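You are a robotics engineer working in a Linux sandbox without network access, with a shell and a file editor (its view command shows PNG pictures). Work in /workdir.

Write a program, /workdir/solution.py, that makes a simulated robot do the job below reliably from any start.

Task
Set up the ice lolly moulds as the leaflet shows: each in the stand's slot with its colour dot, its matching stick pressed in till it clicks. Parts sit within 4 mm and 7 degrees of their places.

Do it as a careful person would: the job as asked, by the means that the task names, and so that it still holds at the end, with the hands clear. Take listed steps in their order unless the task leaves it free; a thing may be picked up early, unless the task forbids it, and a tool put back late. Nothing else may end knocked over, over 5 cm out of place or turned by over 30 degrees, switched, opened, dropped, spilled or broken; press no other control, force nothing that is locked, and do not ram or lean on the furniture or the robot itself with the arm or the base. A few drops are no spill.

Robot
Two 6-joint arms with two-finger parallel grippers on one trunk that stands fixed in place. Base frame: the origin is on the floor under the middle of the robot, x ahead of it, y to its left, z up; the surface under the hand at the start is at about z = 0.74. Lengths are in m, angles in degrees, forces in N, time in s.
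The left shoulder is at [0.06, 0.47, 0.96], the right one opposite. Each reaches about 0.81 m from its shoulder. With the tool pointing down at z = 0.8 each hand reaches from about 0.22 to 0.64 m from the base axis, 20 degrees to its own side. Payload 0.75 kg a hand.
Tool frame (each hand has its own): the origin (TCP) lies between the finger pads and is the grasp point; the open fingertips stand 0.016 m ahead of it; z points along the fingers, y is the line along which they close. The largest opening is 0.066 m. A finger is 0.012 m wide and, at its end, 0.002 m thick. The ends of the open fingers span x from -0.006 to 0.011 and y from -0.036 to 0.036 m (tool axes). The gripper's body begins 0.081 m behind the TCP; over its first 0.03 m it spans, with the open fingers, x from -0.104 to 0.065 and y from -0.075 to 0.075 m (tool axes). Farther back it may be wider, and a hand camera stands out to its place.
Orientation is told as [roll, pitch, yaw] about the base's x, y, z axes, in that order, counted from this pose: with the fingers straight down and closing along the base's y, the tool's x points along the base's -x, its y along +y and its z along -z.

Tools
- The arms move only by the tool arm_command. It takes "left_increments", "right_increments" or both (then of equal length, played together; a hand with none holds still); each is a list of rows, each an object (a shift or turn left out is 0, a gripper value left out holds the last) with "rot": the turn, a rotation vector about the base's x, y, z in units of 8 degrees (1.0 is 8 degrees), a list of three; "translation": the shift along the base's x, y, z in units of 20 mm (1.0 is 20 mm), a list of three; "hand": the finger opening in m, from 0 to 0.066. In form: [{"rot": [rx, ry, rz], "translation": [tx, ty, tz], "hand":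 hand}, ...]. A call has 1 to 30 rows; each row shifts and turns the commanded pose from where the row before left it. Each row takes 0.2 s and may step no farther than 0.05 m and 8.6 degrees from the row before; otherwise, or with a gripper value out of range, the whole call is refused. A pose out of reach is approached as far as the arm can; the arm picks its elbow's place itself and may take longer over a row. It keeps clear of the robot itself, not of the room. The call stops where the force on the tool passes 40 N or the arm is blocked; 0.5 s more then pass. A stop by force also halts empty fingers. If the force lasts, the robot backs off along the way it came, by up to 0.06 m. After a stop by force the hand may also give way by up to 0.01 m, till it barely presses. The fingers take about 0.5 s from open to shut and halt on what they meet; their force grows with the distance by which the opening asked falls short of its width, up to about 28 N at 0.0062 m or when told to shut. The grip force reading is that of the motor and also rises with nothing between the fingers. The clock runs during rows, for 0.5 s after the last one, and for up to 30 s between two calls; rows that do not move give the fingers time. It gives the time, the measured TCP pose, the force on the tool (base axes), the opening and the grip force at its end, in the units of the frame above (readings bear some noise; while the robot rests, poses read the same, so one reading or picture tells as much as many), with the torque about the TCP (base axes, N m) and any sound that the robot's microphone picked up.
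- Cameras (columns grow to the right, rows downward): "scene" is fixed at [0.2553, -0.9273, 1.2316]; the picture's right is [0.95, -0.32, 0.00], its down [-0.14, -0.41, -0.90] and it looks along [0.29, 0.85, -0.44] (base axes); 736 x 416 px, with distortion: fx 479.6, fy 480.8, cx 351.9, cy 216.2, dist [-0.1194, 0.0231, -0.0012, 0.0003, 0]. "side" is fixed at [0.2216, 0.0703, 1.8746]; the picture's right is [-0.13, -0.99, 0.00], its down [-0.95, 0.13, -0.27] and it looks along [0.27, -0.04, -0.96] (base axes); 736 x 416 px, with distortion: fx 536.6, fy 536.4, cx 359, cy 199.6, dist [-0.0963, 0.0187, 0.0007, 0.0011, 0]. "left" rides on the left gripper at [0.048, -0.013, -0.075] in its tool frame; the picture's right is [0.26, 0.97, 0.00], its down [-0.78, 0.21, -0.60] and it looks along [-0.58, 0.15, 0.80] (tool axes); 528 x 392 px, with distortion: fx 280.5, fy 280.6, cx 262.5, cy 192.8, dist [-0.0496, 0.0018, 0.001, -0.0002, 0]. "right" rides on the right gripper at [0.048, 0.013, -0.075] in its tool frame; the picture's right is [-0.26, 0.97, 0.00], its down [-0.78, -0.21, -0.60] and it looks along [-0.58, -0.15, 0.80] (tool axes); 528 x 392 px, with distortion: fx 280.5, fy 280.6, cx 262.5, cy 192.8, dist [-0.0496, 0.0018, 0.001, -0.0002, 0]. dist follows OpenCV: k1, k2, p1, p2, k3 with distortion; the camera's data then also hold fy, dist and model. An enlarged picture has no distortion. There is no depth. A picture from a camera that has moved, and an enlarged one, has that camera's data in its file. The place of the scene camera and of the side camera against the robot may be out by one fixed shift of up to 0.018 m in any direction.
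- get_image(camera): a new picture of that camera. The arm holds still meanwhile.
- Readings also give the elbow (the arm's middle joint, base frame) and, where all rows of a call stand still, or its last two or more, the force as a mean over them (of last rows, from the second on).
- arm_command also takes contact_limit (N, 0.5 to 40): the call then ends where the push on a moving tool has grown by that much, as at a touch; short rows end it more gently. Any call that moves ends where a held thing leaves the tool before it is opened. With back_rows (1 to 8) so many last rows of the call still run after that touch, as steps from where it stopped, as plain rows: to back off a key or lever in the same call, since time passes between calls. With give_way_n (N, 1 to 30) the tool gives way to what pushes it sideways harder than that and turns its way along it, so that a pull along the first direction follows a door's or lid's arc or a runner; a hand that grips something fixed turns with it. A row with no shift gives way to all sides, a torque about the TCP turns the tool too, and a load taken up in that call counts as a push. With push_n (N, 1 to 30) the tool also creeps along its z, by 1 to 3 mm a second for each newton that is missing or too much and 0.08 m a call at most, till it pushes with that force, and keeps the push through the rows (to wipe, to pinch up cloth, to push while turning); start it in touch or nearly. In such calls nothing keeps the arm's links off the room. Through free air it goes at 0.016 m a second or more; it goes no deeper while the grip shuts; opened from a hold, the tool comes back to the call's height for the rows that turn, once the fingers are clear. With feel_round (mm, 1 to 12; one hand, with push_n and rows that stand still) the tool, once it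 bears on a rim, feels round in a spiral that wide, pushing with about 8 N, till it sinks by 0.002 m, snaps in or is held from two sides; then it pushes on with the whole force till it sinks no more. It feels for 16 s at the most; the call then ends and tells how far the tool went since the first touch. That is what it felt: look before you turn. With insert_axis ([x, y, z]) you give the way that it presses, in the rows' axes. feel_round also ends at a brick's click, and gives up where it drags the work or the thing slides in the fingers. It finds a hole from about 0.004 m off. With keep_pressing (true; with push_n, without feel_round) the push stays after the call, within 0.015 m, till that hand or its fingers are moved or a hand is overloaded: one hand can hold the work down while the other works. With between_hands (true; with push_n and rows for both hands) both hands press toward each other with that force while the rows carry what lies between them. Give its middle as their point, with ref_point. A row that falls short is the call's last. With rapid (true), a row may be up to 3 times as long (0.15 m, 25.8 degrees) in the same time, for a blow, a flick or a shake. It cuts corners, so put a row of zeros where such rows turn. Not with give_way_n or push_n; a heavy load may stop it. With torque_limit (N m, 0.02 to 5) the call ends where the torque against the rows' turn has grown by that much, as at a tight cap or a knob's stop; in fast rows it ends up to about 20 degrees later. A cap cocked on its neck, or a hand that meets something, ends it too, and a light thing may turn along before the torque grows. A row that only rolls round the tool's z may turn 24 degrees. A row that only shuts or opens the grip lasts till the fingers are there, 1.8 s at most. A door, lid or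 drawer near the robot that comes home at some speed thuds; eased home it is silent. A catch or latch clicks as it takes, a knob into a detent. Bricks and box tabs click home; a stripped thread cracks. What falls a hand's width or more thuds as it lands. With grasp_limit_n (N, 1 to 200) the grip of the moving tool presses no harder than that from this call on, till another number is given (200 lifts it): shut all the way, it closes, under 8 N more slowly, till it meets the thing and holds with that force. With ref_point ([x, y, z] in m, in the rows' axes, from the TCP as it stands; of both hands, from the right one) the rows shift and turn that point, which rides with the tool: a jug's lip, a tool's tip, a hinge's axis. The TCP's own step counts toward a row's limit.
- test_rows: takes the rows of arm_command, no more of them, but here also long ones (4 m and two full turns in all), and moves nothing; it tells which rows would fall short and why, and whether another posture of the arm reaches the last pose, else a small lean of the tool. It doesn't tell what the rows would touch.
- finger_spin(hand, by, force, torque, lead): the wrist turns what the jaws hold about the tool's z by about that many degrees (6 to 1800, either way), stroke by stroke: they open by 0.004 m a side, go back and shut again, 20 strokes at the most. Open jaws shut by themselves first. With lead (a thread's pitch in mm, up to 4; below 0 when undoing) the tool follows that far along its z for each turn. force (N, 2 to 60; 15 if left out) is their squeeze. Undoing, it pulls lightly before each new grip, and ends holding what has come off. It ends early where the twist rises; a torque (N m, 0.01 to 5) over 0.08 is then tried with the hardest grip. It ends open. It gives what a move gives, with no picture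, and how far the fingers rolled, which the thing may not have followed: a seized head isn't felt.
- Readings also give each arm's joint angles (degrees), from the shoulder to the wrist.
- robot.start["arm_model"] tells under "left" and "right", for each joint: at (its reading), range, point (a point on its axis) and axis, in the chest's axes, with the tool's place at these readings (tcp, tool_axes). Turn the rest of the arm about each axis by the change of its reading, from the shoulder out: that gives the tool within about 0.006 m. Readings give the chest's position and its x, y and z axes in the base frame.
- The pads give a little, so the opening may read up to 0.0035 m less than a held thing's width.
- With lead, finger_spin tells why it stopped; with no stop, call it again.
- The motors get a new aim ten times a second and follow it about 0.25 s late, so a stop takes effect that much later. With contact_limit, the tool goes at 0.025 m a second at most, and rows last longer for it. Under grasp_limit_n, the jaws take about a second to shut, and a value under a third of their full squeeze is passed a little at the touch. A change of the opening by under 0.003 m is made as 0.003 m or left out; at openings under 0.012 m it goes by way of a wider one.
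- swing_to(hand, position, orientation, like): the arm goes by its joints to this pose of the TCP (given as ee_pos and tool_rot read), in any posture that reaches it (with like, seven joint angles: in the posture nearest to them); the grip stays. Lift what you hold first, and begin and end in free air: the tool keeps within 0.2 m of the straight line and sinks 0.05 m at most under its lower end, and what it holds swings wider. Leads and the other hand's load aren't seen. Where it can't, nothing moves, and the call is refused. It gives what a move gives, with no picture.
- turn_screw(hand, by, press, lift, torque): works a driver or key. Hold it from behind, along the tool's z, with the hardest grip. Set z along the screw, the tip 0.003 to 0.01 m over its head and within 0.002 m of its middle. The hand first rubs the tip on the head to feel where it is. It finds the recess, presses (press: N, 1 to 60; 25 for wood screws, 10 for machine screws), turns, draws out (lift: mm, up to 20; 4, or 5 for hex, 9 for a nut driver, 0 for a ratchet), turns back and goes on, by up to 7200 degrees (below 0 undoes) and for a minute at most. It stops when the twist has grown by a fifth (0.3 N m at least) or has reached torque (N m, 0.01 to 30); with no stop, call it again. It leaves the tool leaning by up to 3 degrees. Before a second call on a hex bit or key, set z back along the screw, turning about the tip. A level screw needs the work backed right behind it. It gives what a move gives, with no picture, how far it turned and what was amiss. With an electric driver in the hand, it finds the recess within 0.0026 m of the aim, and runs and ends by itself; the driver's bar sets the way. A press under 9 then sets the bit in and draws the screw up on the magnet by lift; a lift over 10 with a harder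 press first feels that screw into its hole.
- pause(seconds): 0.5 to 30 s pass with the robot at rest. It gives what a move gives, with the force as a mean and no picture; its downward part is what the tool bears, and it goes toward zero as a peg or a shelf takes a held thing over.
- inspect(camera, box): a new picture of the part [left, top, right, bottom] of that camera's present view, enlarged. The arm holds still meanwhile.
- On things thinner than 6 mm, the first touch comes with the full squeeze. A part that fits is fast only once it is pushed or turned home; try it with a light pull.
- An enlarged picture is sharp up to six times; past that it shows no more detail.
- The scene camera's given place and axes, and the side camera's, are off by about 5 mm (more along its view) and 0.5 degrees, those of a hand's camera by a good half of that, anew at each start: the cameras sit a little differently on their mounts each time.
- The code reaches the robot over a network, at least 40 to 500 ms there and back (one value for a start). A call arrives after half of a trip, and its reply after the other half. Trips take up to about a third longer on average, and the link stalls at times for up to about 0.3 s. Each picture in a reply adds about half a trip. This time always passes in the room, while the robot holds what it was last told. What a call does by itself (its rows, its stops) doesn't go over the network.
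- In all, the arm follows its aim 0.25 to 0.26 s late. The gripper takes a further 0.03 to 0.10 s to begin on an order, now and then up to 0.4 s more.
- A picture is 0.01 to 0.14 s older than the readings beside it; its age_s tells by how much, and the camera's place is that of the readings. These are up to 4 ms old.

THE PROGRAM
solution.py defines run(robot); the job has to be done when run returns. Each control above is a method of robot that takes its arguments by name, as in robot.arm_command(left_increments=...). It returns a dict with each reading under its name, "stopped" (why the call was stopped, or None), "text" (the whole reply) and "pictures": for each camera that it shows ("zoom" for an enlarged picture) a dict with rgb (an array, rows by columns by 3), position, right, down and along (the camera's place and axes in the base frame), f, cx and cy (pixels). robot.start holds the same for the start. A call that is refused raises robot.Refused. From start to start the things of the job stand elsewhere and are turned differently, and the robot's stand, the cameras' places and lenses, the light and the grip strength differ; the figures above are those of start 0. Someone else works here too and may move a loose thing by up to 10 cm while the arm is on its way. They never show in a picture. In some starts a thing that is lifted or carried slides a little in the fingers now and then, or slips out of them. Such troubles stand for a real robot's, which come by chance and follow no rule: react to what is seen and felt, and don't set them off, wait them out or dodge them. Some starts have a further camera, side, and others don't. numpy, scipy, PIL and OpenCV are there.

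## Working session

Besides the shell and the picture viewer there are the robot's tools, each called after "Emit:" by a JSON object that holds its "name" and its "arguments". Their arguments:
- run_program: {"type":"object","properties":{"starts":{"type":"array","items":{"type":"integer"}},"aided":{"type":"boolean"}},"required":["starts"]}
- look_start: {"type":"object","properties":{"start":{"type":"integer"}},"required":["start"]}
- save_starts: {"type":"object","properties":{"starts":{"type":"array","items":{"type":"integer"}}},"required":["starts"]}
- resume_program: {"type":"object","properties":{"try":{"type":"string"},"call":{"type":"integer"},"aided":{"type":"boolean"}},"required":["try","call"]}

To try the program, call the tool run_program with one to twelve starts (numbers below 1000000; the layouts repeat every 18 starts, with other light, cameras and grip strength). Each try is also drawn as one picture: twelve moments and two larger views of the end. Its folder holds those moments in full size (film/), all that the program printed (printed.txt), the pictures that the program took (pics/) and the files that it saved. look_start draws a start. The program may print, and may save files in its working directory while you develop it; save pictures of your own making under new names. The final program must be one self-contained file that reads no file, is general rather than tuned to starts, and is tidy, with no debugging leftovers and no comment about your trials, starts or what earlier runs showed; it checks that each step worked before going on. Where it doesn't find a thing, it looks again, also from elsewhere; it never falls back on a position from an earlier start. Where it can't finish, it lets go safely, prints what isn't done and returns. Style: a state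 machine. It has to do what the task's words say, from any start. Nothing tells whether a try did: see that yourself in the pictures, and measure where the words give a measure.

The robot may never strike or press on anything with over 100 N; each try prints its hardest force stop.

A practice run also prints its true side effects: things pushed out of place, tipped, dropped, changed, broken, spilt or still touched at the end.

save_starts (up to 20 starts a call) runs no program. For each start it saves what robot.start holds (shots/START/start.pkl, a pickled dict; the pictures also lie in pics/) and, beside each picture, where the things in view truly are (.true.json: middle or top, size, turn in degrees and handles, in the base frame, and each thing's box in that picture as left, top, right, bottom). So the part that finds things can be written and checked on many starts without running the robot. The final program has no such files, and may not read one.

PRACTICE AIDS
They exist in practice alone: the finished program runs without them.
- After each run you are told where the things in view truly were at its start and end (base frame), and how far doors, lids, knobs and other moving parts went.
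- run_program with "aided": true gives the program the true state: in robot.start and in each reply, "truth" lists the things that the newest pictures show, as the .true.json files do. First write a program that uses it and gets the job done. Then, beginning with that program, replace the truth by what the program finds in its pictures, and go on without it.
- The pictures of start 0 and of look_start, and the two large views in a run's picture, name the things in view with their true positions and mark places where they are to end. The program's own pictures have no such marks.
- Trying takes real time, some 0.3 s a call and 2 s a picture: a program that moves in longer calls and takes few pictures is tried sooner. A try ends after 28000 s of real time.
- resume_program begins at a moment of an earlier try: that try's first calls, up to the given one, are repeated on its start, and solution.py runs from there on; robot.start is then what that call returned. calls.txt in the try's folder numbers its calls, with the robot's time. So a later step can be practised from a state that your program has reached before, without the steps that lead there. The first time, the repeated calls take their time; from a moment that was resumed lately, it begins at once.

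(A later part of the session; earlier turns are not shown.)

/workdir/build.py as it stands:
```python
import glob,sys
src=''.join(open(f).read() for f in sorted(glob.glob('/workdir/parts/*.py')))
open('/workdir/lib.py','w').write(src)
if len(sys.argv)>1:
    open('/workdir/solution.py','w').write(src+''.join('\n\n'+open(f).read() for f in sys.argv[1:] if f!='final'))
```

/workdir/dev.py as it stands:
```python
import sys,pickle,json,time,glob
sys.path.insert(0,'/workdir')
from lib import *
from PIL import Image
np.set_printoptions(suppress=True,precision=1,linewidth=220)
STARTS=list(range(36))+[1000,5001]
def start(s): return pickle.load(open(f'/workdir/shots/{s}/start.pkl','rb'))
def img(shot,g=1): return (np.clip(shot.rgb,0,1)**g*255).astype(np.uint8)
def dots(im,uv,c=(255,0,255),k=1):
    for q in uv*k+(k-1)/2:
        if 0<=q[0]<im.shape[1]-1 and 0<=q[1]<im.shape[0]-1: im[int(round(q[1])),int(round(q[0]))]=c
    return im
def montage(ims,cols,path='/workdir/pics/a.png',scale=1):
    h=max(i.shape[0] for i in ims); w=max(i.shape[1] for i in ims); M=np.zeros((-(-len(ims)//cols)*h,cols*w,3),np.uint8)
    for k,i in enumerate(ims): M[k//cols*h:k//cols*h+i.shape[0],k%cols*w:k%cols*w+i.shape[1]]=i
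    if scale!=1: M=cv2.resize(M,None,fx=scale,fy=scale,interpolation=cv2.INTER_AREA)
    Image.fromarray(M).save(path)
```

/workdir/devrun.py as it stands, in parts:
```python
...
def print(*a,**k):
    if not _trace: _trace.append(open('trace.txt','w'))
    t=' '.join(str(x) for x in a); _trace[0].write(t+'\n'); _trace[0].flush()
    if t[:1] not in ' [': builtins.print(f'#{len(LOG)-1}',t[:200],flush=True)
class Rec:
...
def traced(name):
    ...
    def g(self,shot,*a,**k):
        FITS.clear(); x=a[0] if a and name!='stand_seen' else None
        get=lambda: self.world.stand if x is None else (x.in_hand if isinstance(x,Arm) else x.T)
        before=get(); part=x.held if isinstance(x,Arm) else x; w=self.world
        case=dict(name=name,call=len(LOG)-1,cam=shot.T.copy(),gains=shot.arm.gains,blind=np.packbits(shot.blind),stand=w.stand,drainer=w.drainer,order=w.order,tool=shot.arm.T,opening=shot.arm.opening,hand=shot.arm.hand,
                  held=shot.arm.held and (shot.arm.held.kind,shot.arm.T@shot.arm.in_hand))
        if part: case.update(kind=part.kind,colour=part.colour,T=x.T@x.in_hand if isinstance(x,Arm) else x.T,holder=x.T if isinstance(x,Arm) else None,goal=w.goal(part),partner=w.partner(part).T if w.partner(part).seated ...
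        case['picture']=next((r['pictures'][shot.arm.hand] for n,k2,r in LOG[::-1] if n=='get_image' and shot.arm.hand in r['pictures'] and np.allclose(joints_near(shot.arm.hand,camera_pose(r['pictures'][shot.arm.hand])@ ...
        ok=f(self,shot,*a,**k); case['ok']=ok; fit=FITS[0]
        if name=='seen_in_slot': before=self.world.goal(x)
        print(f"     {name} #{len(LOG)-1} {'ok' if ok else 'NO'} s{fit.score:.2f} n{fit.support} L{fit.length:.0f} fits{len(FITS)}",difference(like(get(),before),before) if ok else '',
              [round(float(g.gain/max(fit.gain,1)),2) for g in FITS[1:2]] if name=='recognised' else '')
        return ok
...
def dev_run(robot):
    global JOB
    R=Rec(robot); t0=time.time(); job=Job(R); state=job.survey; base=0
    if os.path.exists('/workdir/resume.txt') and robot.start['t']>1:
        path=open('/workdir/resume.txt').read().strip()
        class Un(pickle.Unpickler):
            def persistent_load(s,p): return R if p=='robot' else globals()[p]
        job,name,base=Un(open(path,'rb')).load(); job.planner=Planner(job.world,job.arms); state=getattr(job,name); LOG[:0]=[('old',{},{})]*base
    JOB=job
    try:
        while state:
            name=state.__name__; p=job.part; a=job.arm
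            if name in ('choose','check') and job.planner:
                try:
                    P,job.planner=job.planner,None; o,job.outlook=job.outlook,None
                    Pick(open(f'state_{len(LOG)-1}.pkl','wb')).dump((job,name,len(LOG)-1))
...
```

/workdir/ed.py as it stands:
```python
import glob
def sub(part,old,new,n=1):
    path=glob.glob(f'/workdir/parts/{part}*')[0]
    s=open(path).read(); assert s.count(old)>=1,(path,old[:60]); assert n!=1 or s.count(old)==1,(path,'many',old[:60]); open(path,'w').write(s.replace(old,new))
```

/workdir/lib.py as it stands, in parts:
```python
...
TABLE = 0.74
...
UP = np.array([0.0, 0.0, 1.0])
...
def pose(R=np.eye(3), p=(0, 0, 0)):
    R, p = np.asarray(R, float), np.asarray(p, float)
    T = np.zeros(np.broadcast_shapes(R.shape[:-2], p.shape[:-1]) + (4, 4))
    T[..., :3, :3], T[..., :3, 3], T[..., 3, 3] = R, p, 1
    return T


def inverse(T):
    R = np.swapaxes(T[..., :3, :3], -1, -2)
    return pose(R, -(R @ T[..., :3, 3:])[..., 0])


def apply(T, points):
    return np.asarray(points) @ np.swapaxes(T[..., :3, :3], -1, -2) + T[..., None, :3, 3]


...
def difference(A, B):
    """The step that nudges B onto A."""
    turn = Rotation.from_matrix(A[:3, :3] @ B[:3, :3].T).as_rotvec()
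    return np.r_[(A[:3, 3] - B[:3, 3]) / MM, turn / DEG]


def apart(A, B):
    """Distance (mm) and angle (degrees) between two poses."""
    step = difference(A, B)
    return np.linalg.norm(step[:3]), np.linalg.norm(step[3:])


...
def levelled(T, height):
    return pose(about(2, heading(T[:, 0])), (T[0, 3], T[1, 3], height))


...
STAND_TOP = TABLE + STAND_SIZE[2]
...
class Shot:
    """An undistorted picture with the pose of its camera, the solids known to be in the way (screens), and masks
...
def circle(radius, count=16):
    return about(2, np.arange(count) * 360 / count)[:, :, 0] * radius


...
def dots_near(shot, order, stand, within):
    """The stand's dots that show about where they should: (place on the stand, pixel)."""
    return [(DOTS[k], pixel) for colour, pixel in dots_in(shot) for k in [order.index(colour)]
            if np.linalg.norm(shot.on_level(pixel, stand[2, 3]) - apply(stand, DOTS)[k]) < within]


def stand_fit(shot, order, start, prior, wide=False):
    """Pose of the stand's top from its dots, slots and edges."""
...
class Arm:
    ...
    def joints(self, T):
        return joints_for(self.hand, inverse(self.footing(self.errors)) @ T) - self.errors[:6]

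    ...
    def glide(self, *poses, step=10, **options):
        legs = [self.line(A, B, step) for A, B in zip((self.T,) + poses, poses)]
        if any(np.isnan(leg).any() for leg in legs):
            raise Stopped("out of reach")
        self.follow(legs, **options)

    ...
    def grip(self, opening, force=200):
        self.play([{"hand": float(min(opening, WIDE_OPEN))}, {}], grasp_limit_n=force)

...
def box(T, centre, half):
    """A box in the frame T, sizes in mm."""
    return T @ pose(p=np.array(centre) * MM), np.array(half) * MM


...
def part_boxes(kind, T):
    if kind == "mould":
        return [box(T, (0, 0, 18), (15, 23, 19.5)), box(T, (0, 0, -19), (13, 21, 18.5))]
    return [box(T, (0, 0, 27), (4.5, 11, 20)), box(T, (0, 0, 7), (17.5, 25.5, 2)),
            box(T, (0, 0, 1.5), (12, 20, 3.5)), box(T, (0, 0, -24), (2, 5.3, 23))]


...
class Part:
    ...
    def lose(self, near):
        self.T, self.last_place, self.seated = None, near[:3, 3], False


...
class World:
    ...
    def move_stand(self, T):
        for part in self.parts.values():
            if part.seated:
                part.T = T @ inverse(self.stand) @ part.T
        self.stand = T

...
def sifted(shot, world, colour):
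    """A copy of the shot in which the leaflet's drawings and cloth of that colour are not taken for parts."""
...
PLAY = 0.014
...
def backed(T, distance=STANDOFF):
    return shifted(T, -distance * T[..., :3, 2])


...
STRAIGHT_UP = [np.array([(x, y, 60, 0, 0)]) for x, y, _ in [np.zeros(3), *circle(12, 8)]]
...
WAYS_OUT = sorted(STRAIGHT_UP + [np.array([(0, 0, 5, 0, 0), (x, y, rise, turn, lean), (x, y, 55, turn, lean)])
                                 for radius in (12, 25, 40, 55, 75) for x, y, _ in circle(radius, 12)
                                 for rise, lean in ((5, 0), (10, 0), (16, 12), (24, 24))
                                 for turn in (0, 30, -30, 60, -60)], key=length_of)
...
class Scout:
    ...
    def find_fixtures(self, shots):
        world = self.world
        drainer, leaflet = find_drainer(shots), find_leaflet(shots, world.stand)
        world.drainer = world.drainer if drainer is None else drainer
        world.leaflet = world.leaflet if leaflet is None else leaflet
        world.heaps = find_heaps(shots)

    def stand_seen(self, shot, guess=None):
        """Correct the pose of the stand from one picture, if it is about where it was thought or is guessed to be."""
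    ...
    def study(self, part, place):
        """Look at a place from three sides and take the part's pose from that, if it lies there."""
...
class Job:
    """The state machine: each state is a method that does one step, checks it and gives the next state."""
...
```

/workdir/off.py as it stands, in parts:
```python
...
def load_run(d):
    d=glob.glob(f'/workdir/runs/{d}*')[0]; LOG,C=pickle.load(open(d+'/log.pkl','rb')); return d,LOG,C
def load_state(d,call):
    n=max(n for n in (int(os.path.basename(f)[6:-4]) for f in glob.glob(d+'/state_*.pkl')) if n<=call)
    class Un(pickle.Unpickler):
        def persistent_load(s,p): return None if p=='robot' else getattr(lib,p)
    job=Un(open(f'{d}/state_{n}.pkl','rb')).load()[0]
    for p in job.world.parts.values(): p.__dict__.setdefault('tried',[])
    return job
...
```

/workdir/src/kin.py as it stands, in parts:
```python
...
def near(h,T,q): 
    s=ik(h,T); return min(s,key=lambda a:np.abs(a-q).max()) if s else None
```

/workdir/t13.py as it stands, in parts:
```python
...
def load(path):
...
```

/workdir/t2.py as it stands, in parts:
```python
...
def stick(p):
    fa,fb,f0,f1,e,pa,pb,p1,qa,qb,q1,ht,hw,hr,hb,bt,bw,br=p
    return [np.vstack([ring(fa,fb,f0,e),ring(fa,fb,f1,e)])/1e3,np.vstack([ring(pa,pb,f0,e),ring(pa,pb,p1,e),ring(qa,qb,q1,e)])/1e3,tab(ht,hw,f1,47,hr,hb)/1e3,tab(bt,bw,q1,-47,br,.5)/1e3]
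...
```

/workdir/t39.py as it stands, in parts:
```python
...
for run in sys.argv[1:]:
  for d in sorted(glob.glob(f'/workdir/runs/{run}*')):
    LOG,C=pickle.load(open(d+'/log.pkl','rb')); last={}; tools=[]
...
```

```bash
cd /workdir; sed -n '/^\[532 /,/^\[604 /p' runs/032_start59/trace.txt | cut -c1-190 | head -50; cat > t49.py <<'EOF'
from off import *
d,LOG,C=load_run(sys.argv[1]); lo,hi=map(int,sys.argv[2:4]); hand=sys.argv[4]
for i in range(lo,hi):
    n,k,r=LOG[i]; tt={t['name']:t for t in r.get('truth',[])}
    print(i,n,len(k.get(hand+'_increments',[])),np.round(np.array(r.get(hand+'_ee_pos',[0]*3))*1e3),r.get(hand+'_contact_force'),r.get(hand+'_opening'),r.get('heard'),[(np.round(np.array(tt[x]['centre'])*1e3).tolist(),round(tt[x]['yaw']),round(tt[x]['tilt'])) for x in sys.argv[5:] if x in tt])
EOF
python t49.py 032_start59 560 588 right "grey drainer" "blue lolly stick"; cat runs/032_start59/printed.txt | tail -3
```

```text
[532 996s] choose after blue stick None true [498, -362, 804] 0 -91
[532 996s] search
     study blue stick [ 505. -364.  805.] False None true [500, -372, 810] 42 -80 # 568
     study blue stick [ 424. -369.  765.] True [502, -373, 812] 43 -85 true [500, -372, 810] 42 -80 # 574
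[574 1078s] choose after blue stick [502, -373, 812] 43 -85 true [500, -372, 810] 42 -80
[574 1079s] approach blue stick right handle c1.1 g0.0 w22 l25 wl19 gap20 [502, -373, 812] 43 -85 true [500, -372, 810] 42 -80
     recognised #576 ok s0.96 n157 L209 fits2 [ 5.7 -1.6 -0.2 -0.6 -6.1  0.3] [-0.58]
[577 1088s] grasp blue stick right handle c1.0 g0.0 w22 l25 wl16 gap22 [507, -375, 812] 41 -80 true [500, -372, 810] 42 -80
     still_there #578 ok s0.98 n153 L209 fits1 [-0.   0.3 -0.1 -0.  -0.2 -0.2] 
[584 1104s] carry right o20.7 l25 F[-1.4, 0.3, -4.6] [421, -380, 868] 41 -50 true [420, -383, 862] 28 -50
     seen_in_hand #585 ok s0.95 n159 L178 fits1 [ -7.7   0.6   2.6  -0.5 -13.1   0. ] 
[585 1104s] aim right o20.7 l12 F[-1.4, 0.3, -4.6] [426, -384, 863] 28 -50 true [420, -383, 862] 28 -50
     stand_seen #587 NO s0.00 n32 L0 fits1  
     seen_in_hand #587 ok s0.92 n155 L174 fits1 [ 0.1 -0.  -0.4 -0.  -0.1  0.1] 
     seen_in_slot #587 ok s0.97 n200 L328 fits1 [ 0.1 -0.3  1.5  0.1  0.5  0.7] 
[588 1114s] insert right o20.7 l12 F[-12.7, -11.6, -4.2] [461, -31, 878] 0 98 true [454, -28, 876] 0 98
     seen_in_hand #589 ok s0.93 n160 L172 fits1 [-0.   0.1  0.3 -0.3  0.2 -0.3] 
        590 glide true rel [ 1.   0.  62.5] tilt 0/0 est rel [-0.6 -1.1 62.5] F[13.8, 13.3, 1.6]
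        591 glide true rel [ 0.   0.  25.5] tilt 0/0 est rel [-0.5 -0.8 26. ] F[2.4, 3.2, 2.8]
        592 glide true rel [ 2.   0.  18.5] tilt 0/0 est rel [ 0.8 -0.6 18.7] F[3.0, 3.5, 2.7]
        593 glide true rel [ 0.   2.  14.5] tilt 0/0 est rel [-0.7  1.2 14.6] F[5.7, 4.9, 2.3]
        594 glide true rel [ 2.   0.  29.5] tilt 0/0 est rel [ 1.2 -0.9 29.4] F[-1.2, -0.9, -4.2]
        595 glide true rel [ 1.  -1.  16.5] tilt 0/0 est rel [-0.3 -1.5 16.6] F[1.9, 2.5, 2.9]
        596 glide true rel [ 1.   0.  10.5] tilt 0/0 est rel [-0.4 -0.9 10.4] F[-3.6, -3.3, 1.2]
        597 glide true rel [1.  1.  1.5] tilt 0/0 est rel [0.  0.2 1.9] F[-0.9, -1.3, 3.0]
[597 1126s] press right o20.7 l12 F[-0.9, -1.3, 3.0] [461, -30, 820] 0 98 true [454, -27, 818] 0 98
        598 press true rel [1.  0.  1.5] tilt 0/0 est rel [-0.3 -0.1  1.5] F[0.0, 1.4, 7.4]
     ! 599 snap None
        599 press true rel [0.  0.  0.5] tilt 1/1 est rel [-0.2  1.2  0.3] F[7.2, 7.3, 16.2]
[599 1130s] release right o20.7 l12 F[7.2, 7.3, 16.2] [461, -29, 818] 0 98 true [453, -27, 817] 1 98
[602 1135s] verify
     stand_seen #604 ok s0.00 n83 L0 fits1 [ 0.   0.3 -0.1  0.   0.   0. ] 
     seen_in_slot #604 ok s0.90 n122 L205 fits1 [0.3 0.3 0.8 0.3 0.2 0.2] 
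[604 1137s] choose after blue stick [461, -29, 817] 0 -83 true [453, -28, 817] 0 98
560 get_image 0 [0. 0. 0.] None None None [([498.0, -362.0, 804.0], -91, 0)]
561 arm_command 6 [ 318.  -54. 1099.] [-4.2, -8.0, -4.5] 0.0655 None [([498.0, -362.0, 804.0], -91, 0)]
562 get_image 0 [0. 0. 0.] None None None [([498.0, -362.0, 804.0], -91, 0)]
563 arm_command 13 [ 468. -307.  884.] [0.9, 1.1, 1.2] 0.0655 None [([546.0, -363.0, 771.0], -91, 0), ([498.0, -362.0, 804.0], -91, 0)]
564 get_image 0 [0. 0. 0.] None None None [([546.0, -363.0, 771.0], -91, 0), ([498.0, -362.0, 804.0], -91, 0)]
565 arm_command 16 [ 498. -413.  897.] [6.0, -0.2, -1.3] 0.0655 None [([546.0, -363.0, 771.0], -91, 0), ([500.0, -372.0, 810.0], -80, 42)]
566 get_image 0 [0. 0. 0.] None None None [([546.0, -363.0, 771.0], -91, 0), ([500.0, -372.0, 810.0], -80, 42)]
567 arm_command 29 [ 436. -353.  883.] [7.1, 5.0, -2.7] 0.0655 None [([546.0, -363.0, 771.0], -91, 0), ([500.0, -372.0, 810.0], -80, 42)]
568 get_image 0 [0. 0. 0.] None None None [([546.0, -363.0, 771.0], -91, 0), ([500.0, -372.0, 810.0], -80, 42)]
569 arm_command 6 [ 379. -343.  856.] [-4.8, -4.4, -0.3] 0.0655 None [([546.0, -363.0, 771.0], -91, 0), ([500.0, -372.0, 810.0], -80, 42)]
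570 get_image 0 [0. 0. 0.] None None None [([546.0, -363.0, 771.0], -91, 0), ([500.0, -372.0, 810.0], -80, 42)]
571 arm_command 24 [ 421. -417.  858.] [-6.9, 1.7, 0.4] 0.0655 None [([546.0, -363.0, 771.0], -91, 0), ([500.0, -372.0, 810.0], -80, 42)]
572 get_image 0 [0. 0. 0.] None None None [([546.0, -363.0, 771.0], -91, 0), ([500.0, -372.0, 810.0], -80, 42)]
573 arm_command 24 [ 376. -298.  828.] [1.0, 2.7, 3.4] 0.0655 None [([546.0, -363.0, 771.0], -91, 0), ([500.0, -372.0, 810.0], -80, 42)]
574 get_image 0 [0. 0. 0.] None None None [([546.0, -363.0, 771.0], -91, 0), ([500.0, -372.0, 810.0], -80, 42)]
575 arm_command 21 [ 510. -406.  887.] [2.0, -0.5, 2.8] 0.0655 None [([546.0, -363.0, 771.0], -91, 0), ([500.0, -372.0, 810.0], -80, 42)]
576 get_image 0 [0. 0. 0.] None None None [([546.0, -363.0, 771.0], -91, 0), ([500.0, -372.0, 810.0], -80, 42)]
577 arm_command 4 [ 509. -411.  890.] [9.1, 0.7, -1.0] 0.0355 None [([546.0, -363.0, 771.0], -91, 0), ([500.0, -372.0, 810.0], -80, 42)]
578 get_image 0 [0. 0. 0.] None None None [([546.0, -363.0, 771.0], -91, 0), ([500.0, -372.0, 810.0], -80, 42)]
579 arm_command 4 [ 509. -404.  872.] [1.5, 0.1, 2.2] 0.0355 None [([546.0, -363.0, 771.0], -91, 0), ([500.0, -372.0, 810.0], -80, 42)]
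580 arm_command 4 [ 507. -399.  855.] [1.7, 0.0, 3.5] 0.0355 None [([546.0, -363.0, 771.0], -91, 0), ([500.0, -372.0, 810.0], -80, 42)]
581 arm_command 4 [ 507. -396.  846.] [2.4, -0.8, 3.3] 0.0355 None [([546.0, -363.0, 771.0], -91, 0), ([500.0, -372.0, 810.0], -80, 42)]
582 arm_command 4 [ 507. -395.  839.] [2.0, -0.4, 3.4] 0.0355 None [([546.0, -363.0, 771.0], -91, 0), ([500.0, -372.0, 810.0], -80, 42)]
583 arm_command 2 [ 506. -395.  839.] [-0.2, -0.4, 4.9] 0.0207 None [([546.0, -363.0, 771.0], -91, 0), ([500.0, -372.0, 810.0], -79, 42)]
584 arm_command 18 [ 432. -396.  896.] [-1.4, 0.3, -4.6] 0.0207 None [([454.0, -355.0, 771.0], -73, 0), ([420.0, -383.0, 862.0], -50, 28)]
585 get_image 0 [0. 0. 0.] None None None [([454.0, -355.0, 771.0], -73, 0), ([420.0, -383.0, 862.0], -50, 28)]
586 arm_command 25 [395. -30. 921.] [2.4, 2.1, 2.3] 0.0207 None [([454.0, -355.0, 771.0], -73, 0), ([393.0, -27.0, 882.0], 98, 0)]
587 get_image 0 [0. 0. 0.] None None None [([454.0, -355.0, 771.0], -73, 0), ([393.0, -27.0, 882.0], 98, 0)]
#606 yellow stick, approach: it does not lie as expected
#824 All six moulds and sticks are in place.
#824 END 1469s gm 0/0 rm 1/0 bm 1/0 ym 1/0 pm 0/0 om 1/0 gs 1/0 rs 1/0 bs 1/0 ys 1/0 ps 1/0 os 1/0
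```

```bash
cd /workdir; python t49.py 032_start62 352 366 right "grey drainer" "folded orange t-shirt" "green lolly stick"| cut -c1-200; grep -E "^\[3[3-6][0-9] " runs/032_start62/trace.txt | cut -c1-170; python t49.py 030_start44 400 412 right "folded orange t-shirt" "yellow lolly stick" | cut -c1-200;  grep -E "^\[(39|40|41)[0-9] " runs/030_start44/trace.txt | cut -c1-170; for d in runs/02[6-9]* runs/03*; do n=$(grep -c "missed .* insert" $d/trace.txt); [ $n -gt 0 ] && echo -n "${d#runs/}:$n "; done
```

```text
352 arm_command 14 [ 643. -234.  861.] [-14.7, -5.8, -1.0] 0.0658 None [([545.0, -200.0, 771.0], -90, 0), ([476.0, 226.0, 817.0], -89, 0)]
353 get_image 0 [0. 0. 0.] None None None [([545.0, -200.0, 771.0], -90, 0), ([476.0, 226.0, 817.0], -89, 0)]
354 arm_command 6 [ 638. -198.  836.] [14.1, 5.5, -1.7] 0.0188 None [([545.0, -200.0, 771.0], -90, 0), ([476.0, 226.0, 817.0], -89, 0)]
355 get_image 0 [0. 0. 0.] None None None [([545.0, -200.0, 771.0], -90, 0), ([476.0, 226.0, 817.0], -89, 0)]
356 arm_command 4 [ 644. -191.  825.] [-10.2, -4.0, 1.4] 0.0188 None [([545.0, -200.0, 771.0], -90, 0), ([476.0, 226.0, 817.0], -89, 0)]
357 arm_command 4 [ 649. -184.  810.] [-10.4, -4.1, 3.2] 0.0188 None [([545.0, -200.0, 771.0], -90, 0), ([476.0, 226.0, 817.0], -89, 0)]
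358 arm_command 5 [ 654. -181.  806.] [-11.9, -5.8, 3.8] 0.0185 None [([545.0, -200.0, 771.0], -90, 0), ([476.0, 226.0, 817.0], -89, 0)]
359 arm_command 5 [ 656. -179.  803.] [-9.9, -6.3, 5.9] 0.0185 None [([545.0, -200.0, 771.0], -90, 0), ([476.0, 226.0, 817.0], -89, 0)]
360 arm_command 4 [ 647. -182.  805.] [13.1, 4.7, -4.0] 0.0188 None [([538.0, -202.0, 771.0], -90, 0), ([476.0, 226.0, 817.0], -89, 0)]
361 arm_command 4 [ 650. -179.  802.] [-10.2, -4.5, 4.5] 0.0188 None [([538.0, -202.0, 771.0], -90, 0), ([476.0, 226.0, 817.0], -89, 0)]
362 arm_command 4 [ 653. -178.  799.] [-10.5, -4.8, 5.5] 0.0185 None [([538.0, -202.0, 771.0], -90, 0), ([476.0, 226.0, 817.0], -89, 0)]
363 arm_command 4 [ 644. -183.  802.] [15.4, 6.0, -4.1] 0.0188 None [([532.0, -204.0, 771.0], -91, 0), ([476.0, 226.0, 817.0], -89, 0)]
364 arm_command 4 [ 648. -181.  798.] [-11.6, -5.3, 4.0] 0.0188 None [([532.0, -204.0, 771.0], -91, 0), ([476.0, 226.0, 817.0], -89, 0)]
365 arm_command 4 [ 652. -178.  794.] [-6.9, -3.7, 3.3] 0.0188 None [([532.0, -204.0, 771.0], -91, 0), ([476.0, 226.0, 817.0], -89, 0)]
[334 676s] carry left o9.0 l0 F[-6.4, 5.1, 1.7] [373, -77, 872] 66 115 true [374, -75, 872] 64 -66
[335 677s] aim left o9.0 l3 F[-6.4, 5.1, 1.7] [373, -78, 871] 64 113 true [374, -75, 872] 65 -66
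[339 689s] insert left o9.0 l2 F[-2.9, 1.3, 0.3] [480, 223, 875] 0 91 true [478, 226, 874] 0 -89
[345 697s] press left o9.0 l4 F[3.1, 0.5, 4.8] [480, 224, 818] 0 91 true [477, 226, 818] 2 -89
[345 697s] release left o9.0 l4 F[3.1, 0.5, 4.8] [480, 224, 818] 0 91 true [477, 226, 818] 2 -89
[348 702s] verify
[350 704s] choose after green stick [479, 223, 817] 0 -90 true [476, 226, 817] 0 -89
[350 707s] approach red stick right blade c19.8 g2.2 w10 l85 wl27 gap-5 [649, -219, 768] 109 93 true [649, -214, 768] 109 -95
[354 716s] grasp red stick right blade c20.3 g2.2 w10 l85 wl27 gap-6 [649, -220, 768] 109 88 true [649, -214, 768] 109 -95
[367 737s] carry right o8.7 l85 F[0.1, 0.1, -3.8] [658, -217, 815] 114 40 true [660, -218, 814] 112 -109
[368 741s] hand_over right o8.7 l83 F[0.1, 0.1, -3.8] [658, -224, 814] 112 67 true [660, -218, 814] 112 -109
400 arm_command 20 [ 620. -417.  826.] [-14.5, 2.2, 0.3] 0.0254 None [([505.0, -474.0, 771.0], -89, 0), ([580.0, -357.0, 760.0], 139, 109)]
401 get_image 0 [0. 0. 0.] None None None [([505.0, -474.0, 771.0], -89, 0), ([580.0, -357.0, 760.0], 139, 109)]
402 arm_command 4 [ 618. -409.  811.] [16.7, -1.6, -2.8] 0.0254 None [([505.0, -474.0, 771.0], -89, 0), ([580.0, -357.0, 760.0], 139, 109)]
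403 arm_command 4 [ 618. -399.  797.] [-1.3, -0.6, 2.5] 0.0254 None [([505.0, -474.0, 771.0], -89, 0), ([580.0, -357.0, 760.0], 139, 109)]
404 arm_command 4 [ 619. -393.  793.] [15.5, -1.5, -2.9] 0.0254 None [([505.0, -475.0, 771.0], -89, 0), ([580.0, -357.0, 760.0], 139, 109)]
405 arm_command 5 [ 619. -391.  787.] [1.0, -1.1, 7.8] 0.0248 None [([504.0, -475.0, 766.0], -88, 2), ([580.0, -357.0, 760.0], 139, 109)]
406 arm_command 4 [ 616. -401.  796.] [3.3, -1.5, -3.5] 0.0254 None [([500.0, -478.0, 771.0], -90, 0), ([580.0, -357.0, 760.0], 139, 109)]
407 arm_command 4 [ 615. -395.  789.] [0.3, -1.5, 4.8] 0.0254 None [([499.0, -478.0, 771.0], -89, 0), ([580.0, -357.0, 760.0], 139, 109)]
408 arm_command 4 [ 615. -391.  784.] [0.4, -0.6, 3.6] 0.0254 None [([498.0, -479.0, 770.0], -88, 0), ([580.0, -357.0, 760.0], 139, 109)]
409 arm_command 2 [ 614. -388.  782.] [-4.1, -0.1, 6.4] 0.0113 None [([498.0, -479.0, 771.0], -88, 0), ([580.0, -357.0, 760.0], 139, 107)]
410 arm_command 12 [ 611. -364.  835.] [1.6, 0.5, -4.0] 0.0029 None [([498.0, -479.0, 771.0], -88, 0), ([582.0, -350.0, 796.0], 123, 137)]
411 get_image 0 [0. 0. 0.] None None None [([498.0, -479.0, 771.0], -88, 0), ([583.0, -350.0, 796.0], 123, 137)]
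[390 1489s] press left o9.0 l1 F[-3.0, 2.3, 3.8] [479, 120, 819] 0 91 true [477, 123, 819] 3 -88
[391 1492s] release left o9.0 l1 F[4.4, -2.8, 11.8] [480, 120, 817] 0 91 true [478, 123, 817] 1 -88
[394 1496s] verify
[396 1498s] choose after blue stick [480, 122, 817] 0 -90 true [478, 125, 817] 0 -88
[396 1503s] approach yellow stick right handle c20.7 g1.6 w22 l115 wl9 gap-1 [577, -362, 760] 109 -41 true [580, -357, 760] 109 139
[400 1518s] grasp yellow stick right blade c19.4 g8.8 w11 l135 wl37 gap-1 [578, -362, 761] 109 -42 true [580, -357, 760] 109 139
[410 1541s] carry right o2.9 l151 F[1.6, 0.5, -4.0] [589, -348, 793] 147 -58 true [582, -350, 796] 137 123
[411 1545s] hand_over right o2.9 l134 F[1.6, 0.5, -4.0] [578, -356, 796] 141 -54 true [583, -350, 796] 137 123
029_start17:1 029_start36:1 029_start38:1 029_start41:1 030_start44:1 030_start45:2 030_start46:2 030_start47:1 030_start53:1 031_start48:2 031_start49:3 031_start52:2 031_start54:2 032_start57:9 032_start58:6 032_start61:11 032_start62:1 032_start63:1 
```

```bash
cd /workdir; sed -n '150,265p' parts/65_finding.py; grep -n "def stand_fit" -A48 parts/40_vision.py
```

```text
    zoom, half, slack = min(1.0, 400 / per_metre), 30, 18
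    warp = np.array([[zoom, 0, half + slack - zoom * pixel[0]], [0, zoom, half + slack - zoom * pixel[1]]])
    window = cv2.warpAffine(cv2.GaussianBlur(proof, (0, 0), 0.4 / zoom), warp, (2 * (half + slack) + 1,) * 2,
                            borderValue=-0.05)
    found = []
    for kind, R in turns:
        height = floor + (0.002 if kind == "stick" and R[2, 2] > 0.99 else -lowest(kind, pose(R)))
        T = pose(R, shot.on_level(pixel, height))
        shape = draw(np.zeros((2 * half + 1,) * 2, np.uint8),
                     [(shot.project(apply(T, solid)) - pixel) * zoom + half for solid in SOLIDS[kind]])
        _, total, _, at = cv2.minMaxLoc(cv2.matchTemplate(window, shape.astype(np.float32), cv2.TM_CCORR))
        found.append((total, kind, pose(R, shot.on_level(pixel + (np.array(at) - slack) / zoom, height))))
    found.sort(key=lambda guess: -guess[0])
    return [(kind, T) for kind in RESTS
            for T in unlike([T for total, sort, T in found if sort == kind and total > 0][:12 * count], 99, 30)[:count]]


def like(T, reference):
    """T, or T after a half turn about its own axis, whichever is nearer to the reference."""
    return min(T @ HALF_TURN, key=lambda option: apart(option, reference)[1])


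def mismatch(T, reference):
    return apart(like(T, reference), reference)


def unlike(poses, distance, angle):
    """The poses without those that are within this distance (mm) and angle (degrees) of an earlier one."""
    kept = []
    for T in poses:
        if all(np.greater(mismatch(T, other), (distance, angle)).any() for other in kept):
            kept.append(T)
    return kept


@dataclass
class Sighting:
    kind: str
    T: np.ndarray
    gain: float = 0.0
    quality: float = 0.0


def likelihood(kind, T):
    """1 for a part that lies as parts usually do, less for any other attitude."""
    ups = np.array([R[2] for R in RESTS[kind].values()])
    cosine = (np.abs(ups[:, :2]) @ np.abs(T[2, :2]) + ups[:, 2] * T[2, 2]).max()
    return 1 - 0.25 * ramp(np.arccos(min(cosine, 1)) / DEG, 15, 15)


def weigh(views, colour, guess, loose):
    """Fit a resting part in every view (shot, cover) of it; pool the poses and see how much colour is explained."""
    slack, prior = np.diag([2.0] * 3 + [1.0] * 3) ** 2, rest_prior(guess.kind, guess.T, loose)
    information, pull, gain, quality = prior, np.zeros(6), 0.0, 0.0
    for shot, cover in views:
        fit = part_fit(shot, guess.kind, colour, guess.T, belief([4] * 3, [5] * 3) + prior, (6, 4, 3, 2), cover)
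        gain += fit.gain
        if fit.score > 0.6:
            weight = fit.information @ np.linalg.inv(np.eye(6) + slack @ fit.information)
            information, pull = information + weight, pull + weight @ difference(fit.T, guess.T)
            quality = max(quality, fit.score * min(fit.length / 120, 1))
    T = nudged(guess.T, np.linalg.solve(information, pull))
    return Sighting(guess.kind, T, likelihood(guess.kind, T) * gain / max(len(views), 1), quality)


def sightings(shots, world, colour, thorough=False):
    """The poses in which parts of that colour may be lying, judged by all the shots, the likeliest first."""
    shots = [sifted(shot, world, colour) for shot in shots]
    covers = {shot: cover_for(shot, world, colour) for shot in shots}
    turns, count, loose = (USUAL_TURNS + ODD_TURNS, 6, 3) if thorough else (USUAL_TURNS, 3, 1)
    guesses = []
    for shot, pixel in patches_of(shots, colour):
        proof = evidence(shot, colour, covers[shot])
        for floor in floors_at(shot, pixel, world):
            for kind, T in guesses_at(shot, pixel, proof, floor, turns, count):
                fit = part_fit(shot, kind, colour, T, rest_prior(kind, T, loose), (8, 5, 3, 2), covers[shot])
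                if fit.score > 0.55 and all(kind != other.kind or np.greater(mismatch(fit.T, other.T), (8, 15)).any()
                                            for other in guesses):
                    guesses.append(Sighting(kind, fit.T))

    def views_of(T):
        showing = [shot for shot in shots if shot.shows(T[:3, 3], 0)]
        return [(shot, covers[shot]) for shot in sorted(showing, key=lambda s: apart(s.T, T)[0])[:5]]

    for keep in (None, 8):
        guesses = sorted((weigh(views_of(guess.T), colour, guess, loose) for guess in guesses[:keep]),
                         key=lambda guess: -guess.gain * guess.quality)
        best = [guess for k, guess in enumerate(guesses) if guess.gain > 0 and guess.quality > 0.4 and sum(
            other.kind == guess.kind and apart(other.T, guess.T)[0] < 40 for other in guesses[:k]) < 2]
        guesses = best
    return guesses


def find_pair(shots, world, colour):
    """The mould and the stick of that colour that together explain the most: {kind: pose}."""
    found = [guess for guess in sightings(shots, world, colour) if guess.quality > 0.65]
    pairs = [pair for pair in itertools.combinations(found, 2)
             if pair[0].kind != pair[1].kind and apart(pair[0].T, pair[1].T)[0] > 30]
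    best = max(pairs, key=lambda pair: sum(guess.gain * guess.quality for guess in pair), default=found[:1])
    return {guess.kind: guess.T for guess in best}


def order_from(rows):
    """The order of the six colours from rows that each show a part of it."""
    seen = [(a[0], b[0]) for row in rows for a, b in zip(row, row[1:])]
    order = max(itertools.permutations(HUES), key=lambda order: sum(map(seen.count, zip(order, order[1:]))))
    if not all(pair in seen for pair in zip(order, order[1:])):
        raise Setback("the stand's dots are not all to be seen")
    return order


def stand_from(row, order):
    """The pose of the stand from a row of its dots."""
    places, dots = np.array([place for _, place in row]), DOTS[[order.index(colour) for colour, _ in row]]
    R = about(2, heading(places[-1] - places[0]))
    return pose(R, places.mean(0) - R @ dots.mean(0))
321:def stand_fit(shot, order, start, prior, wide=False):
322-    """Pose of the stand's top from its dots, slots and edges."""
323-    white = cv2.GaussianBlur(np.log(shot.rgb.min(2) + 0.08), (0, 0), 0.6)
324-    plastic = grown(np.maximum.reduce([shot.tint(colour) for colour in HUES]) > 0.5, 1) | shot.blind
325-    slot = ring(14.95, 22.9, 0)
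326-    into_slot = unit(np.cross(UP, np.roll(slot, -1, 0) - np.roll(slot, 1, 0)))
327-    slots = np.vstack([slot + [x, 0, 0] for x in SLOT_PLACES])
328-    into_slots = np.tile(into_slot, (6, 1))
329-    rim, outward = rectangle_rim(*STAND_SIZE[:2] / 2, 0)
330-
331-    def measure(T, reach):
332-        near, far = facing(shot, T, slots, into_slots) < -0.03, facing(shot, T, rim, outward) < -0.03
333-        edges = [level_edges(shot, white, T, slots[near], into_slots[near], reach, 0.05, plastic),
334-                 level_edges(shot, white, T, rim[far], outward[far], reach, 0.05, plastic)]
335-        for colour, dot in zip(order, DOTS):
336-            edges.append(level_edges(shot, shot.tint(colour), T, dot + circle(0.0062), circle(1), reach, 0.35,
337-                                     shot.blind))
338-        return np.vstack(edges)
339-
340-    starts = [start]
341-    if wide:
342-        pairs = dots_near(shot, order, start, 0.045)
343-        if len(pairs) >= 2:
344-            points, pixels = map(np.array, zip(*pairs))
345-            drawn = np.linalg.cholesky(prior).T
346-            step = least_squares(lambda x: np.r_[(shot.project(apply(nudged(start, x), points)) - pixels).ravel(),
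347-                                                 drawn @ x], np.zeros(6), loss="soft_l1").x
348-            hinge = nudged(start, step) @ pose(p=(0, DOT_OFFSET, 0))
349-            starts += [hinge @ pose(about(0, tip)) @ pose(p=(0, -DOT_OFFSET, 0)) for tip in (-3, 0, 3)]
350-    return max((fit_pose(shot, measure, T, prior, (6, 4, 3, 2.5), start) for T in starts), key=lambda fit: fit.support)
351-
352-
353-def evidence(shot, colour, blind):
354-    """Per pixel: 1 for the colour, 0 where it may be hidden, -1 where it is plainly absent."""
355-    tint = shot.own(colour)
356-    return tint - (1 - tint) * np.where(blind | shot.alike | (shot.value > 0.97), 0.05, 1).astype(np.float32)
357-
358-
359-def hiding(shot, colour):
360-    """Pixels behind which a part of that colour may go on unseen."""
361-    others = np.maximum.reduce([shot.tint(name) for name in HUES if name != colour]) > 0.5
362-    return shot.blind | others
363-
364-
365-def match_lines(shot, colour, cover, lines, reach):
366-    """For each strung point: how far out its likeliest edge lies (NaN for none), whether the picture bears the point
367-    out (1), does not (0) or shows the colour running on past it (-1), and whether it is hidden."""
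368-    pixels, normals, sort = lines[:, None, 3:5], lines[:, None, 5:7], lines[:, 7].astype(int)
369-    steps = np.arange(-reach - 1.5, reach + 1.6, 0.5)
```

```bash
cd /workdir; cat > e2.py <<'EOF'
from ed import sub
sub('70','''STRAIGHT_UP += [np.array([(0, 0, rise, 0, 0), (x, y, 60, 0, 0)]) for rise in (40, 20, 5) for x, y, _ in circle(40, 8)]
''','')
sub('70','''        T, boxes = arm.T, self.world.boxes(arm.held)
        ways = STRAIGHT_UP if (T @ arm.in_hand)[2, 2] > 0.9 else WAYS_OUT
''','''        T, held, boxes, ways = arm.T, arm.T @ arm.in_hand, self.world.boxes(arm.held), WAYS_OUT
        if held[2, 2] > 0.9 or self.world.threaded(held):
            ways = [np.c_[way[:, :3] @ held[:3, :3].T, way[:, 3:]] for way in STRAIGHT_UP]
''')
sub('60','''    def fixtures(self):''','''    def threaded(self, T):
        """Whether a stick at this pose has its blade through a hole in the drainer's top."""
        if self.drainer is None:
            return False
        tip, flange = apply(inverse(self.drainer) @ T, [-0.04 * UP, 0.007 * UP])
        return tip[2] < -0.004 and flange[2] > 0 and (np.abs(flange[:2]) < (0.08, 0.1)).all()

    def fixtures(self):''')
sub('60','''class Part:
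    kind: str
    colour: str
    T: np.ndarray = None
    last_place: np.ndarray = None
''','''class Part:
    """A mould or a stick. While its pose T is not known, leads are the places where it may be."""
    kind: str
    colour: str
    T: np.ndarray = None
    leads: list = field(default_factory=list)
''')
sub('60','''        self.T, self.last_place, self.seated = None, near[:3, 3], False
''','''        self.T, self.leads, self.seated = None, [near[:3, 3]], False

    def boxes(self):
        if self.T is None:
            return [box(pose(p=place), (0, 0, 0), (35, 35, 48)) for place in self.leads]
        return part_boxes(self.kind, self.T)
''')
sub('60','''        return self.fixtures() + [piece for part in self.parts.values() if part.T is not None and part not in without
                                  for piece in part_boxes(part.kind, part.T)]''','''        return self.fixtures() + [piece for part in self.parts.values() if part not in without for piece in part.boxes()]''')
sub('80','''        if part.last_place is not None:
            leads.append(np.r_[part.last_place[:2], TABLE + 0.025])
''','''        leads += [np.r_[place[:2], TABLE + 0.025] for place in last]
''')
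sub('80','''        self.find_fixtures(shots)
        shots = [sifted(''','''        self.find_fixtures(shots)
        last, shots = part.leads[:1], [sifted(''')
sub('80','''        return any(self.study(part, place) for k, place in enumerate(leads)
                   if all(np.linalg.norm(place - other) > 0.05 for other in leads[:k]))
''','''        part.leads = last + leads
        found = any(self.study(part, place) for k, place in enumerate(leads)
                    if all(np.linalg.norm(place - other) > 0.05 for other in leads[:k]))
        part.leads = last
        return found
''')
sub('80','''        fit = stand_fit(shot, world.order, levelled(world.stand if guess is None else guess, STAND_TOP), prior, wide=True)
        if fit.support < 35 or not dots_near(shot, world.order, fit.T, 0.002):
            return False
        world.move_stand(fit.T)
        return True
''','''        guess = world.stand if guess is None else guess
        for _ in range(3):
            fit = stand_fit(shot, world.order, levelled(guess, STAND_TOP), prior, wide=True)
            if fit.support < 35 or not dots_near(shot, world.order, fit.T, 0.002):
                break
            if apart(fit.T, levelled(guess, STAND_TOP))[0] < 10:
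                world.move_stand(fit.T)
                return True
            guess = fit.T
        return False
''')
sub('90','''                arm.held.lose(arm.T)
''','''                arm.held.lose(levelled(arm.T, TABLE + 0.025))
''')
sub('90','''                    arm.grip(arm.opening + PLAY)
                    arm.glide(backed(arm.T))
        for self.arm''','''                    arm.grip(arm.opening + PLAY)
                    if not np.isnan(arm.joints(backed(arm.T))).any():
                        arm.glide(backed(arm.T))
        for self.arm''')
EOF
python e2.py; python build.py; sed -i 's/p.__dict__.setdefault(.tried.,\[\])/p.__dict__.setdefault("tried",[]); p.__dict__.setdefault("leads",[])/' off.py; grep -n setdefault off.py
cat > t50.py <<'EOF'
from off import *
# stand_seen: big corrections, replay
for run in sys.argv[1:]:
  for d in sorted(glob.glob(f'/workdir/runs/{run}*')):
    LOG,C=pickle.load(open(d+'/log.pkl','rb')); job=None
    L=[l for l in open(d+'/trace.txt') if 'stand_seen' in l]; cs=[c for c in C if c['name']=='stand_seen']
    for l,c in zip(L,cs):
        v=np.array(l[l.index('[')+1:l.index(']')].split(),float) if '[' in l else None
        if v is not None and np.linalg.norm(v[:3])>8 and c['picture'] is not None:
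            job=load_state(d,c['call']); sh=Shot(c['picture'],c['gains']); sh.T=c['cam']; sh.blind=np.unpackbits(c['blind']).reshape(sh.blind.shape).astype(bool)
            job.world.stand=c['stand']; ok=job.scout.stand_seen(sh); t=c['true_stand']
            print(d[-11:],l.strip()[11:70],'| now',ok,difference(job.world.stand,c['stand']),'true',np.round(np.array(t['centre'])[:2]*1e3-c['stand'][:2,3]*1e3))
EOF
python t50.py 029 030 031 032 | cut -c1-200 | head -30
```

```text
10:    for p in job.world.parts.values(): p.__dict__.setdefault("tried",[]); p.__dict__.setdefault("leads",[])
032_start57 #68 ok s0.00 n93 L0 fits1 [-28.6  44.    0.1   0.    0.     | now False [0. 0. 0. 0. 0. 0.] true [-36.  39.]
032_start57 #156 ok s0.00 n41 L0 fits1 [-18.5 -24.7   2.8  -0.2   0.4   | now True [-19.  -28.1   0.1   0.1   0.    2.6] true [-26. -32.]
032_start57 #453 ok s0.00 n81 L0 fits1 [  9.9 -36.9   0.1   0.1   0.    | now True [  9.7 -37.1   0.5  -0.1   0.1  -5.4] true [  3. -42.]
032_start61 #106 ok s0.00 n49 L0 fits1 [14.7 24.  -5.9 -0.9 -0.3 -6.2] | now True [15.5 29.8 -1.4 -0.2 -0.  -6.6] true [16. 28.]
032_start61 #215 ok s0.00 n131 L0 fits1 [-52.3   7.7   5.9   0.9   0.3  | now False [0. 0. 0. 0. 0. 0.] true [-53.   4.]
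032_start61 #541 ok s0.00 n92 L0 fits1 [-23.6 -65.7   0.3  -0.    0.2 - | now False [0. 0. 0. 0. 0. 0.] true [-25. -70.]
```

```bash
cd /workdir; sed -i "s/job.planner=Planner(job.world,job.arms); state=getattr/[p.__dict__.setdefault('leads',[]) for p in job.world.parts.values()]; job.planner=Planner(job.world,job.arms); state=getattr/" devrun.py; python build.py devrun.py; echo /workdir/runs/032_start59/state_574.pkl > resume.txt; sed -n '573,577p' runs/032_start59/calls.txt | cut -c1-120
```

```text
573 1080.8 s arm_command
574 1081.0 s get_image
575 1089.5 s arm_command
576 1089.7 s get_image
577 1091.8 s arm_command
```

Emit:
{"name": "resume_program", "arguments": {"try": "032_start59", "call": 574, "aided": true}}

```text
start 59: the program crashed; ended at 1081 s after 0 calls; force stops 0; side effects: none; picture: runs/033_start59/film.png
truly, at the start (base frame, m): lolly stand middle [0.456, -0.053, 0.762], turned -82.0 degrees; red lolly mould middle [0.58, 0.189, 0.785], turned 26.0 degrees; orange lolly mould middle [0.618, 0.103, 0.777], turned -73.0 degrees; yellow lolly mould middle [0.452, 0.173, 0.785], turned 93.0 degrees; green lolly mould middle [0.33, 0.158, 0.777], turned -126.0 degrees; blue lolly mould middle [0.312, 0.304, 0.777], turned -148.0 degrees; purple lolly mould middle [0.446, 0.446, 0.777], turned 73.0 degrees; red lolly stick middle [0.687, -0.334, 0.76], turned -70.0 degrees; orange lolly stick middle [0.555, -0.027, 0.76], turned 37.0 degrees; yellow lolly stick middle [0.441, -0.496, 0.76], turned 140.0 degrees; green lolly stick middle [0.403, -0.355, 0.76], turned -158.0 degrees; blue lolly stick middle [0.498, -0.362, 0.804], turned -91.0 degrees; purple lolly stick middle [0.677, -0.466, 0.76], turned 19.0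 degrees; square white board middle [0.545, 0.25, 0.744], turned -90.0 degrees; grey drainer middle [0.546, -0.363, 0.771], turned -91.0 degrees
truly, at the end (base frame, m): lolly stand middle [0.456, -0.053, 0.762], turned -82.0 degrees; red lolly mould middle [0.446, 0.024, 0.784], turned -82.0 degrees; orange lolly mould middle [0.474, -0.181, 0.784], turned -82.0 degrees; yellow lolly mould middle [0.459, -0.079, 0.784], turned 98.0 degrees; green lolly mould middle [0.438, 0.076, 0.784], turned -82.0 degrees; blue lolly mould middle [0.453, -0.028, 0.784], turned -82.0 degrees; purple lolly mould middle [0.467, -0.13, 0.784], turned 97.0 degrees; red lolly stick middle [0.446, 0.024, 0.817], turned 97.0 degrees; orange lolly stick middle [0.313, 0.07, 0.76], turned 121.0 degrees; yellow lolly stick middle [0.441, -0.496, 0.76], turned 140.0 degrees; green lolly stick middle [0.438, 0.076, 0.817], turned -82.0 degrees; blue lolly stick middle [0.5, -0.372, 0.81], turned -80.0 degrees; purple lolly stick middle [0.677, -0.466, 0.76], turned 19.0 degrees; grey drainer middle [0.546, -0.363, 0.771], turned -91.0 degrees; white cake box right side middle [0.368, 0.599, 0.741], turned to -0.0 degrees (shut 90.0, open 0.0); white cake box right front ear middle [0.261, 0.6, 0.741], turned to -0.0 degrees (shut 90.0, open 0.0)
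truly, parts that move: white cake box right lid wing turns from 90 (shut) to 0 (open) degrees: 0 at the start, 0 to 0 on the way, 0 at the end; white cake box right back ear turns from 90 (shut) to 0 (open) degrees: 0 at the start, 0 to 0 on the way, 0 at the end; white cake box right side turns from 90 (shut) to 0 (open) degrees: -0 at the start, -0 to -0 on the way, -0 at the end; white cake box right front ear turns from 90 (shut) to 0 (open) degrees: -0 at the start, -0 to -0 on the way, -0 at the end
Traceback (most recent call last):
  File "solution.py", line 2512, in dev_run
    R=Rec(robot); t0=time.time(); job=Job(R); state=job.survey; base=0
                                      ~~~^^^
  File "solution.py", line 2057, in __init__
    self.arms = {hand: Arm(robot, hand) for hand in HANDS}
                       ~~~^^^^^^^^^^^^^
  File "solution.py", line 691, in __init__
    self.given_mount = inverse(read_pose(robot.start, hand)) @ camera_pose(robot.start["pictures"][hand])
                                                                           ~~~~~~~~~~~~~~~~~~~~~~~^^^^^^
KeyError: 'left'
```

```bash
cd /workdir; python - <<'EOF'
s=open('devrun.py').read()
s=s.replace("R=Rec(robot); t0=time.time(); job=Job(R); state=job.survey; base=0\n    if os.path.exists('/workdir/resume.txt') and robot.start['t']>1:","R=Rec(robot); t0=time.time(); base=0\n    if 'scene' in robot.start['pictures'] and robot.start.get('t',9)<1: job=Job(R); state=job.survey\n    else:")
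open('devrun.py','w').write(s)
EOF
python build.py devrun.py
```

```text
(no output)
```

Emit:
{"name": "resume_program", "arguments": {"try": "032_start59", "call": 574, "aided": true}}

```text
start 59: the program ran to its end; ended at 1471 s after 201 calls; force stops 0; side effects: none; picture: runs/034_start59/film.png
truly, at the start (base frame, m): lolly stand middle [0.456, -0.053, 0.762], turned -82.0 degrees; red lolly mould middle [0.58, 0.189, 0.785], turned 26.0 degrees; orange lolly mould middle [0.618, 0.103, 0.777], turned -73.0 degrees; yellow lolly mould middle [0.452, 0.173, 0.785], turned 93.0 degrees; green lolly mould middle [0.33, 0.158, 0.777], turned -126.0 degrees; blue lolly mould middle [0.312, 0.304, 0.777], turned -148.0 degrees; purple lolly mould middle [0.446, 0.446, 0.777], turned 73.0 degrees; red lolly stick middle [0.687, -0.334, 0.76], turned -70.0 degrees; orange lolly stick middle [0.555, -0.027, 0.76], turned 37.0 degrees; yellow lolly stick middle [0.441, -0.496, 0.76], turned 140.0 degrees; green lolly stick middle [0.403, -0.355, 0.76], turned -158.0 degrees; blue lolly stick middle [0.498, -0.362, 0.804], turned -91.0 degrees; purple lolly stick middle [0.677, -0.466, 0.76], turned 19.0 degrees; square white board middle [0.545, 0.25, 0.744], turned -90.0 degrees; grey drainer middle [0.546, -0.363, 0.771], turned -91.0 degrees
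truly, at the end (base frame, m): lolly stand middle [0.456, -0.053, 0.762], turned -82.0 degrees; red lolly mould middle [0.446, 0.024, 0.784], turned -82.0 degrees; orange lolly mould middle [0.474, -0.181, 0.784], turned -82.0 degrees; yellow lolly mould middle [0.46, -0.079, 0.784], turned 97.0 degrees; green lolly mould middle [0.438, 0.076, 0.784], turned -82.0 degrees; blue lolly mould middle [0.453, -0.027, 0.784], turned -82.0 degrees; purple lolly mould middle [0.467, -0.13, 0.784], turned 98.0 degrees; red lolly stick middle [0.446, 0.024, 0.817], turned 97.0 degrees; orange lolly stick middle [0.474, -0.181, 0.817], turned 98.0 degrees; yellow lolly stick middle [0.46, -0.079, 0.817], turned -82.0 degrees; green lolly stick middle [0.438, 0.076, 0.817], turned -82.0 degrees; blue lolly stick middle [0.453, -0.027, 0.817], turned 98.0 degrees; purple lolly stick middle [0.467, -0.13, 0.817], turned 98.0 degrees; grey drainer middle [0.553, -0.362, 0.771], turned -89.0 degrees; white cake box right side middle [0.368, 0.599, 0.741], turned to -0.0 degrees (shut 90.0, open 0.0); white cake box right front ear middle [0.261, 0.6, 0.741], turned to -0.0 degrees (shut 90.0, open 0.0)
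truly, parts that move: white cake box right side turns from 90 (shut) to 0 (open) degrees: -0 at the start, -0 to -0 on the way, -0 at the end; white cake box right front ear turns from 90 (shut) to 0 (open) degrees: -0 at the start, -0 to -0 on the way, -0 at the end; white cake box right back ear turns from 90 (shut) to 0 (open) degrees: 0 at the start, 0 to 0 on the way, 0 at the end
#775 All six moulds and sticks are in place.
#775 END 395s gm 0/0 rm 1/0 bm 1/0 ym 0/0 pm 0/0 om 1/0 gs 1/0 rs 1/0 bs 1/0 ys 1/0 ps 1/0 os 1/0
```

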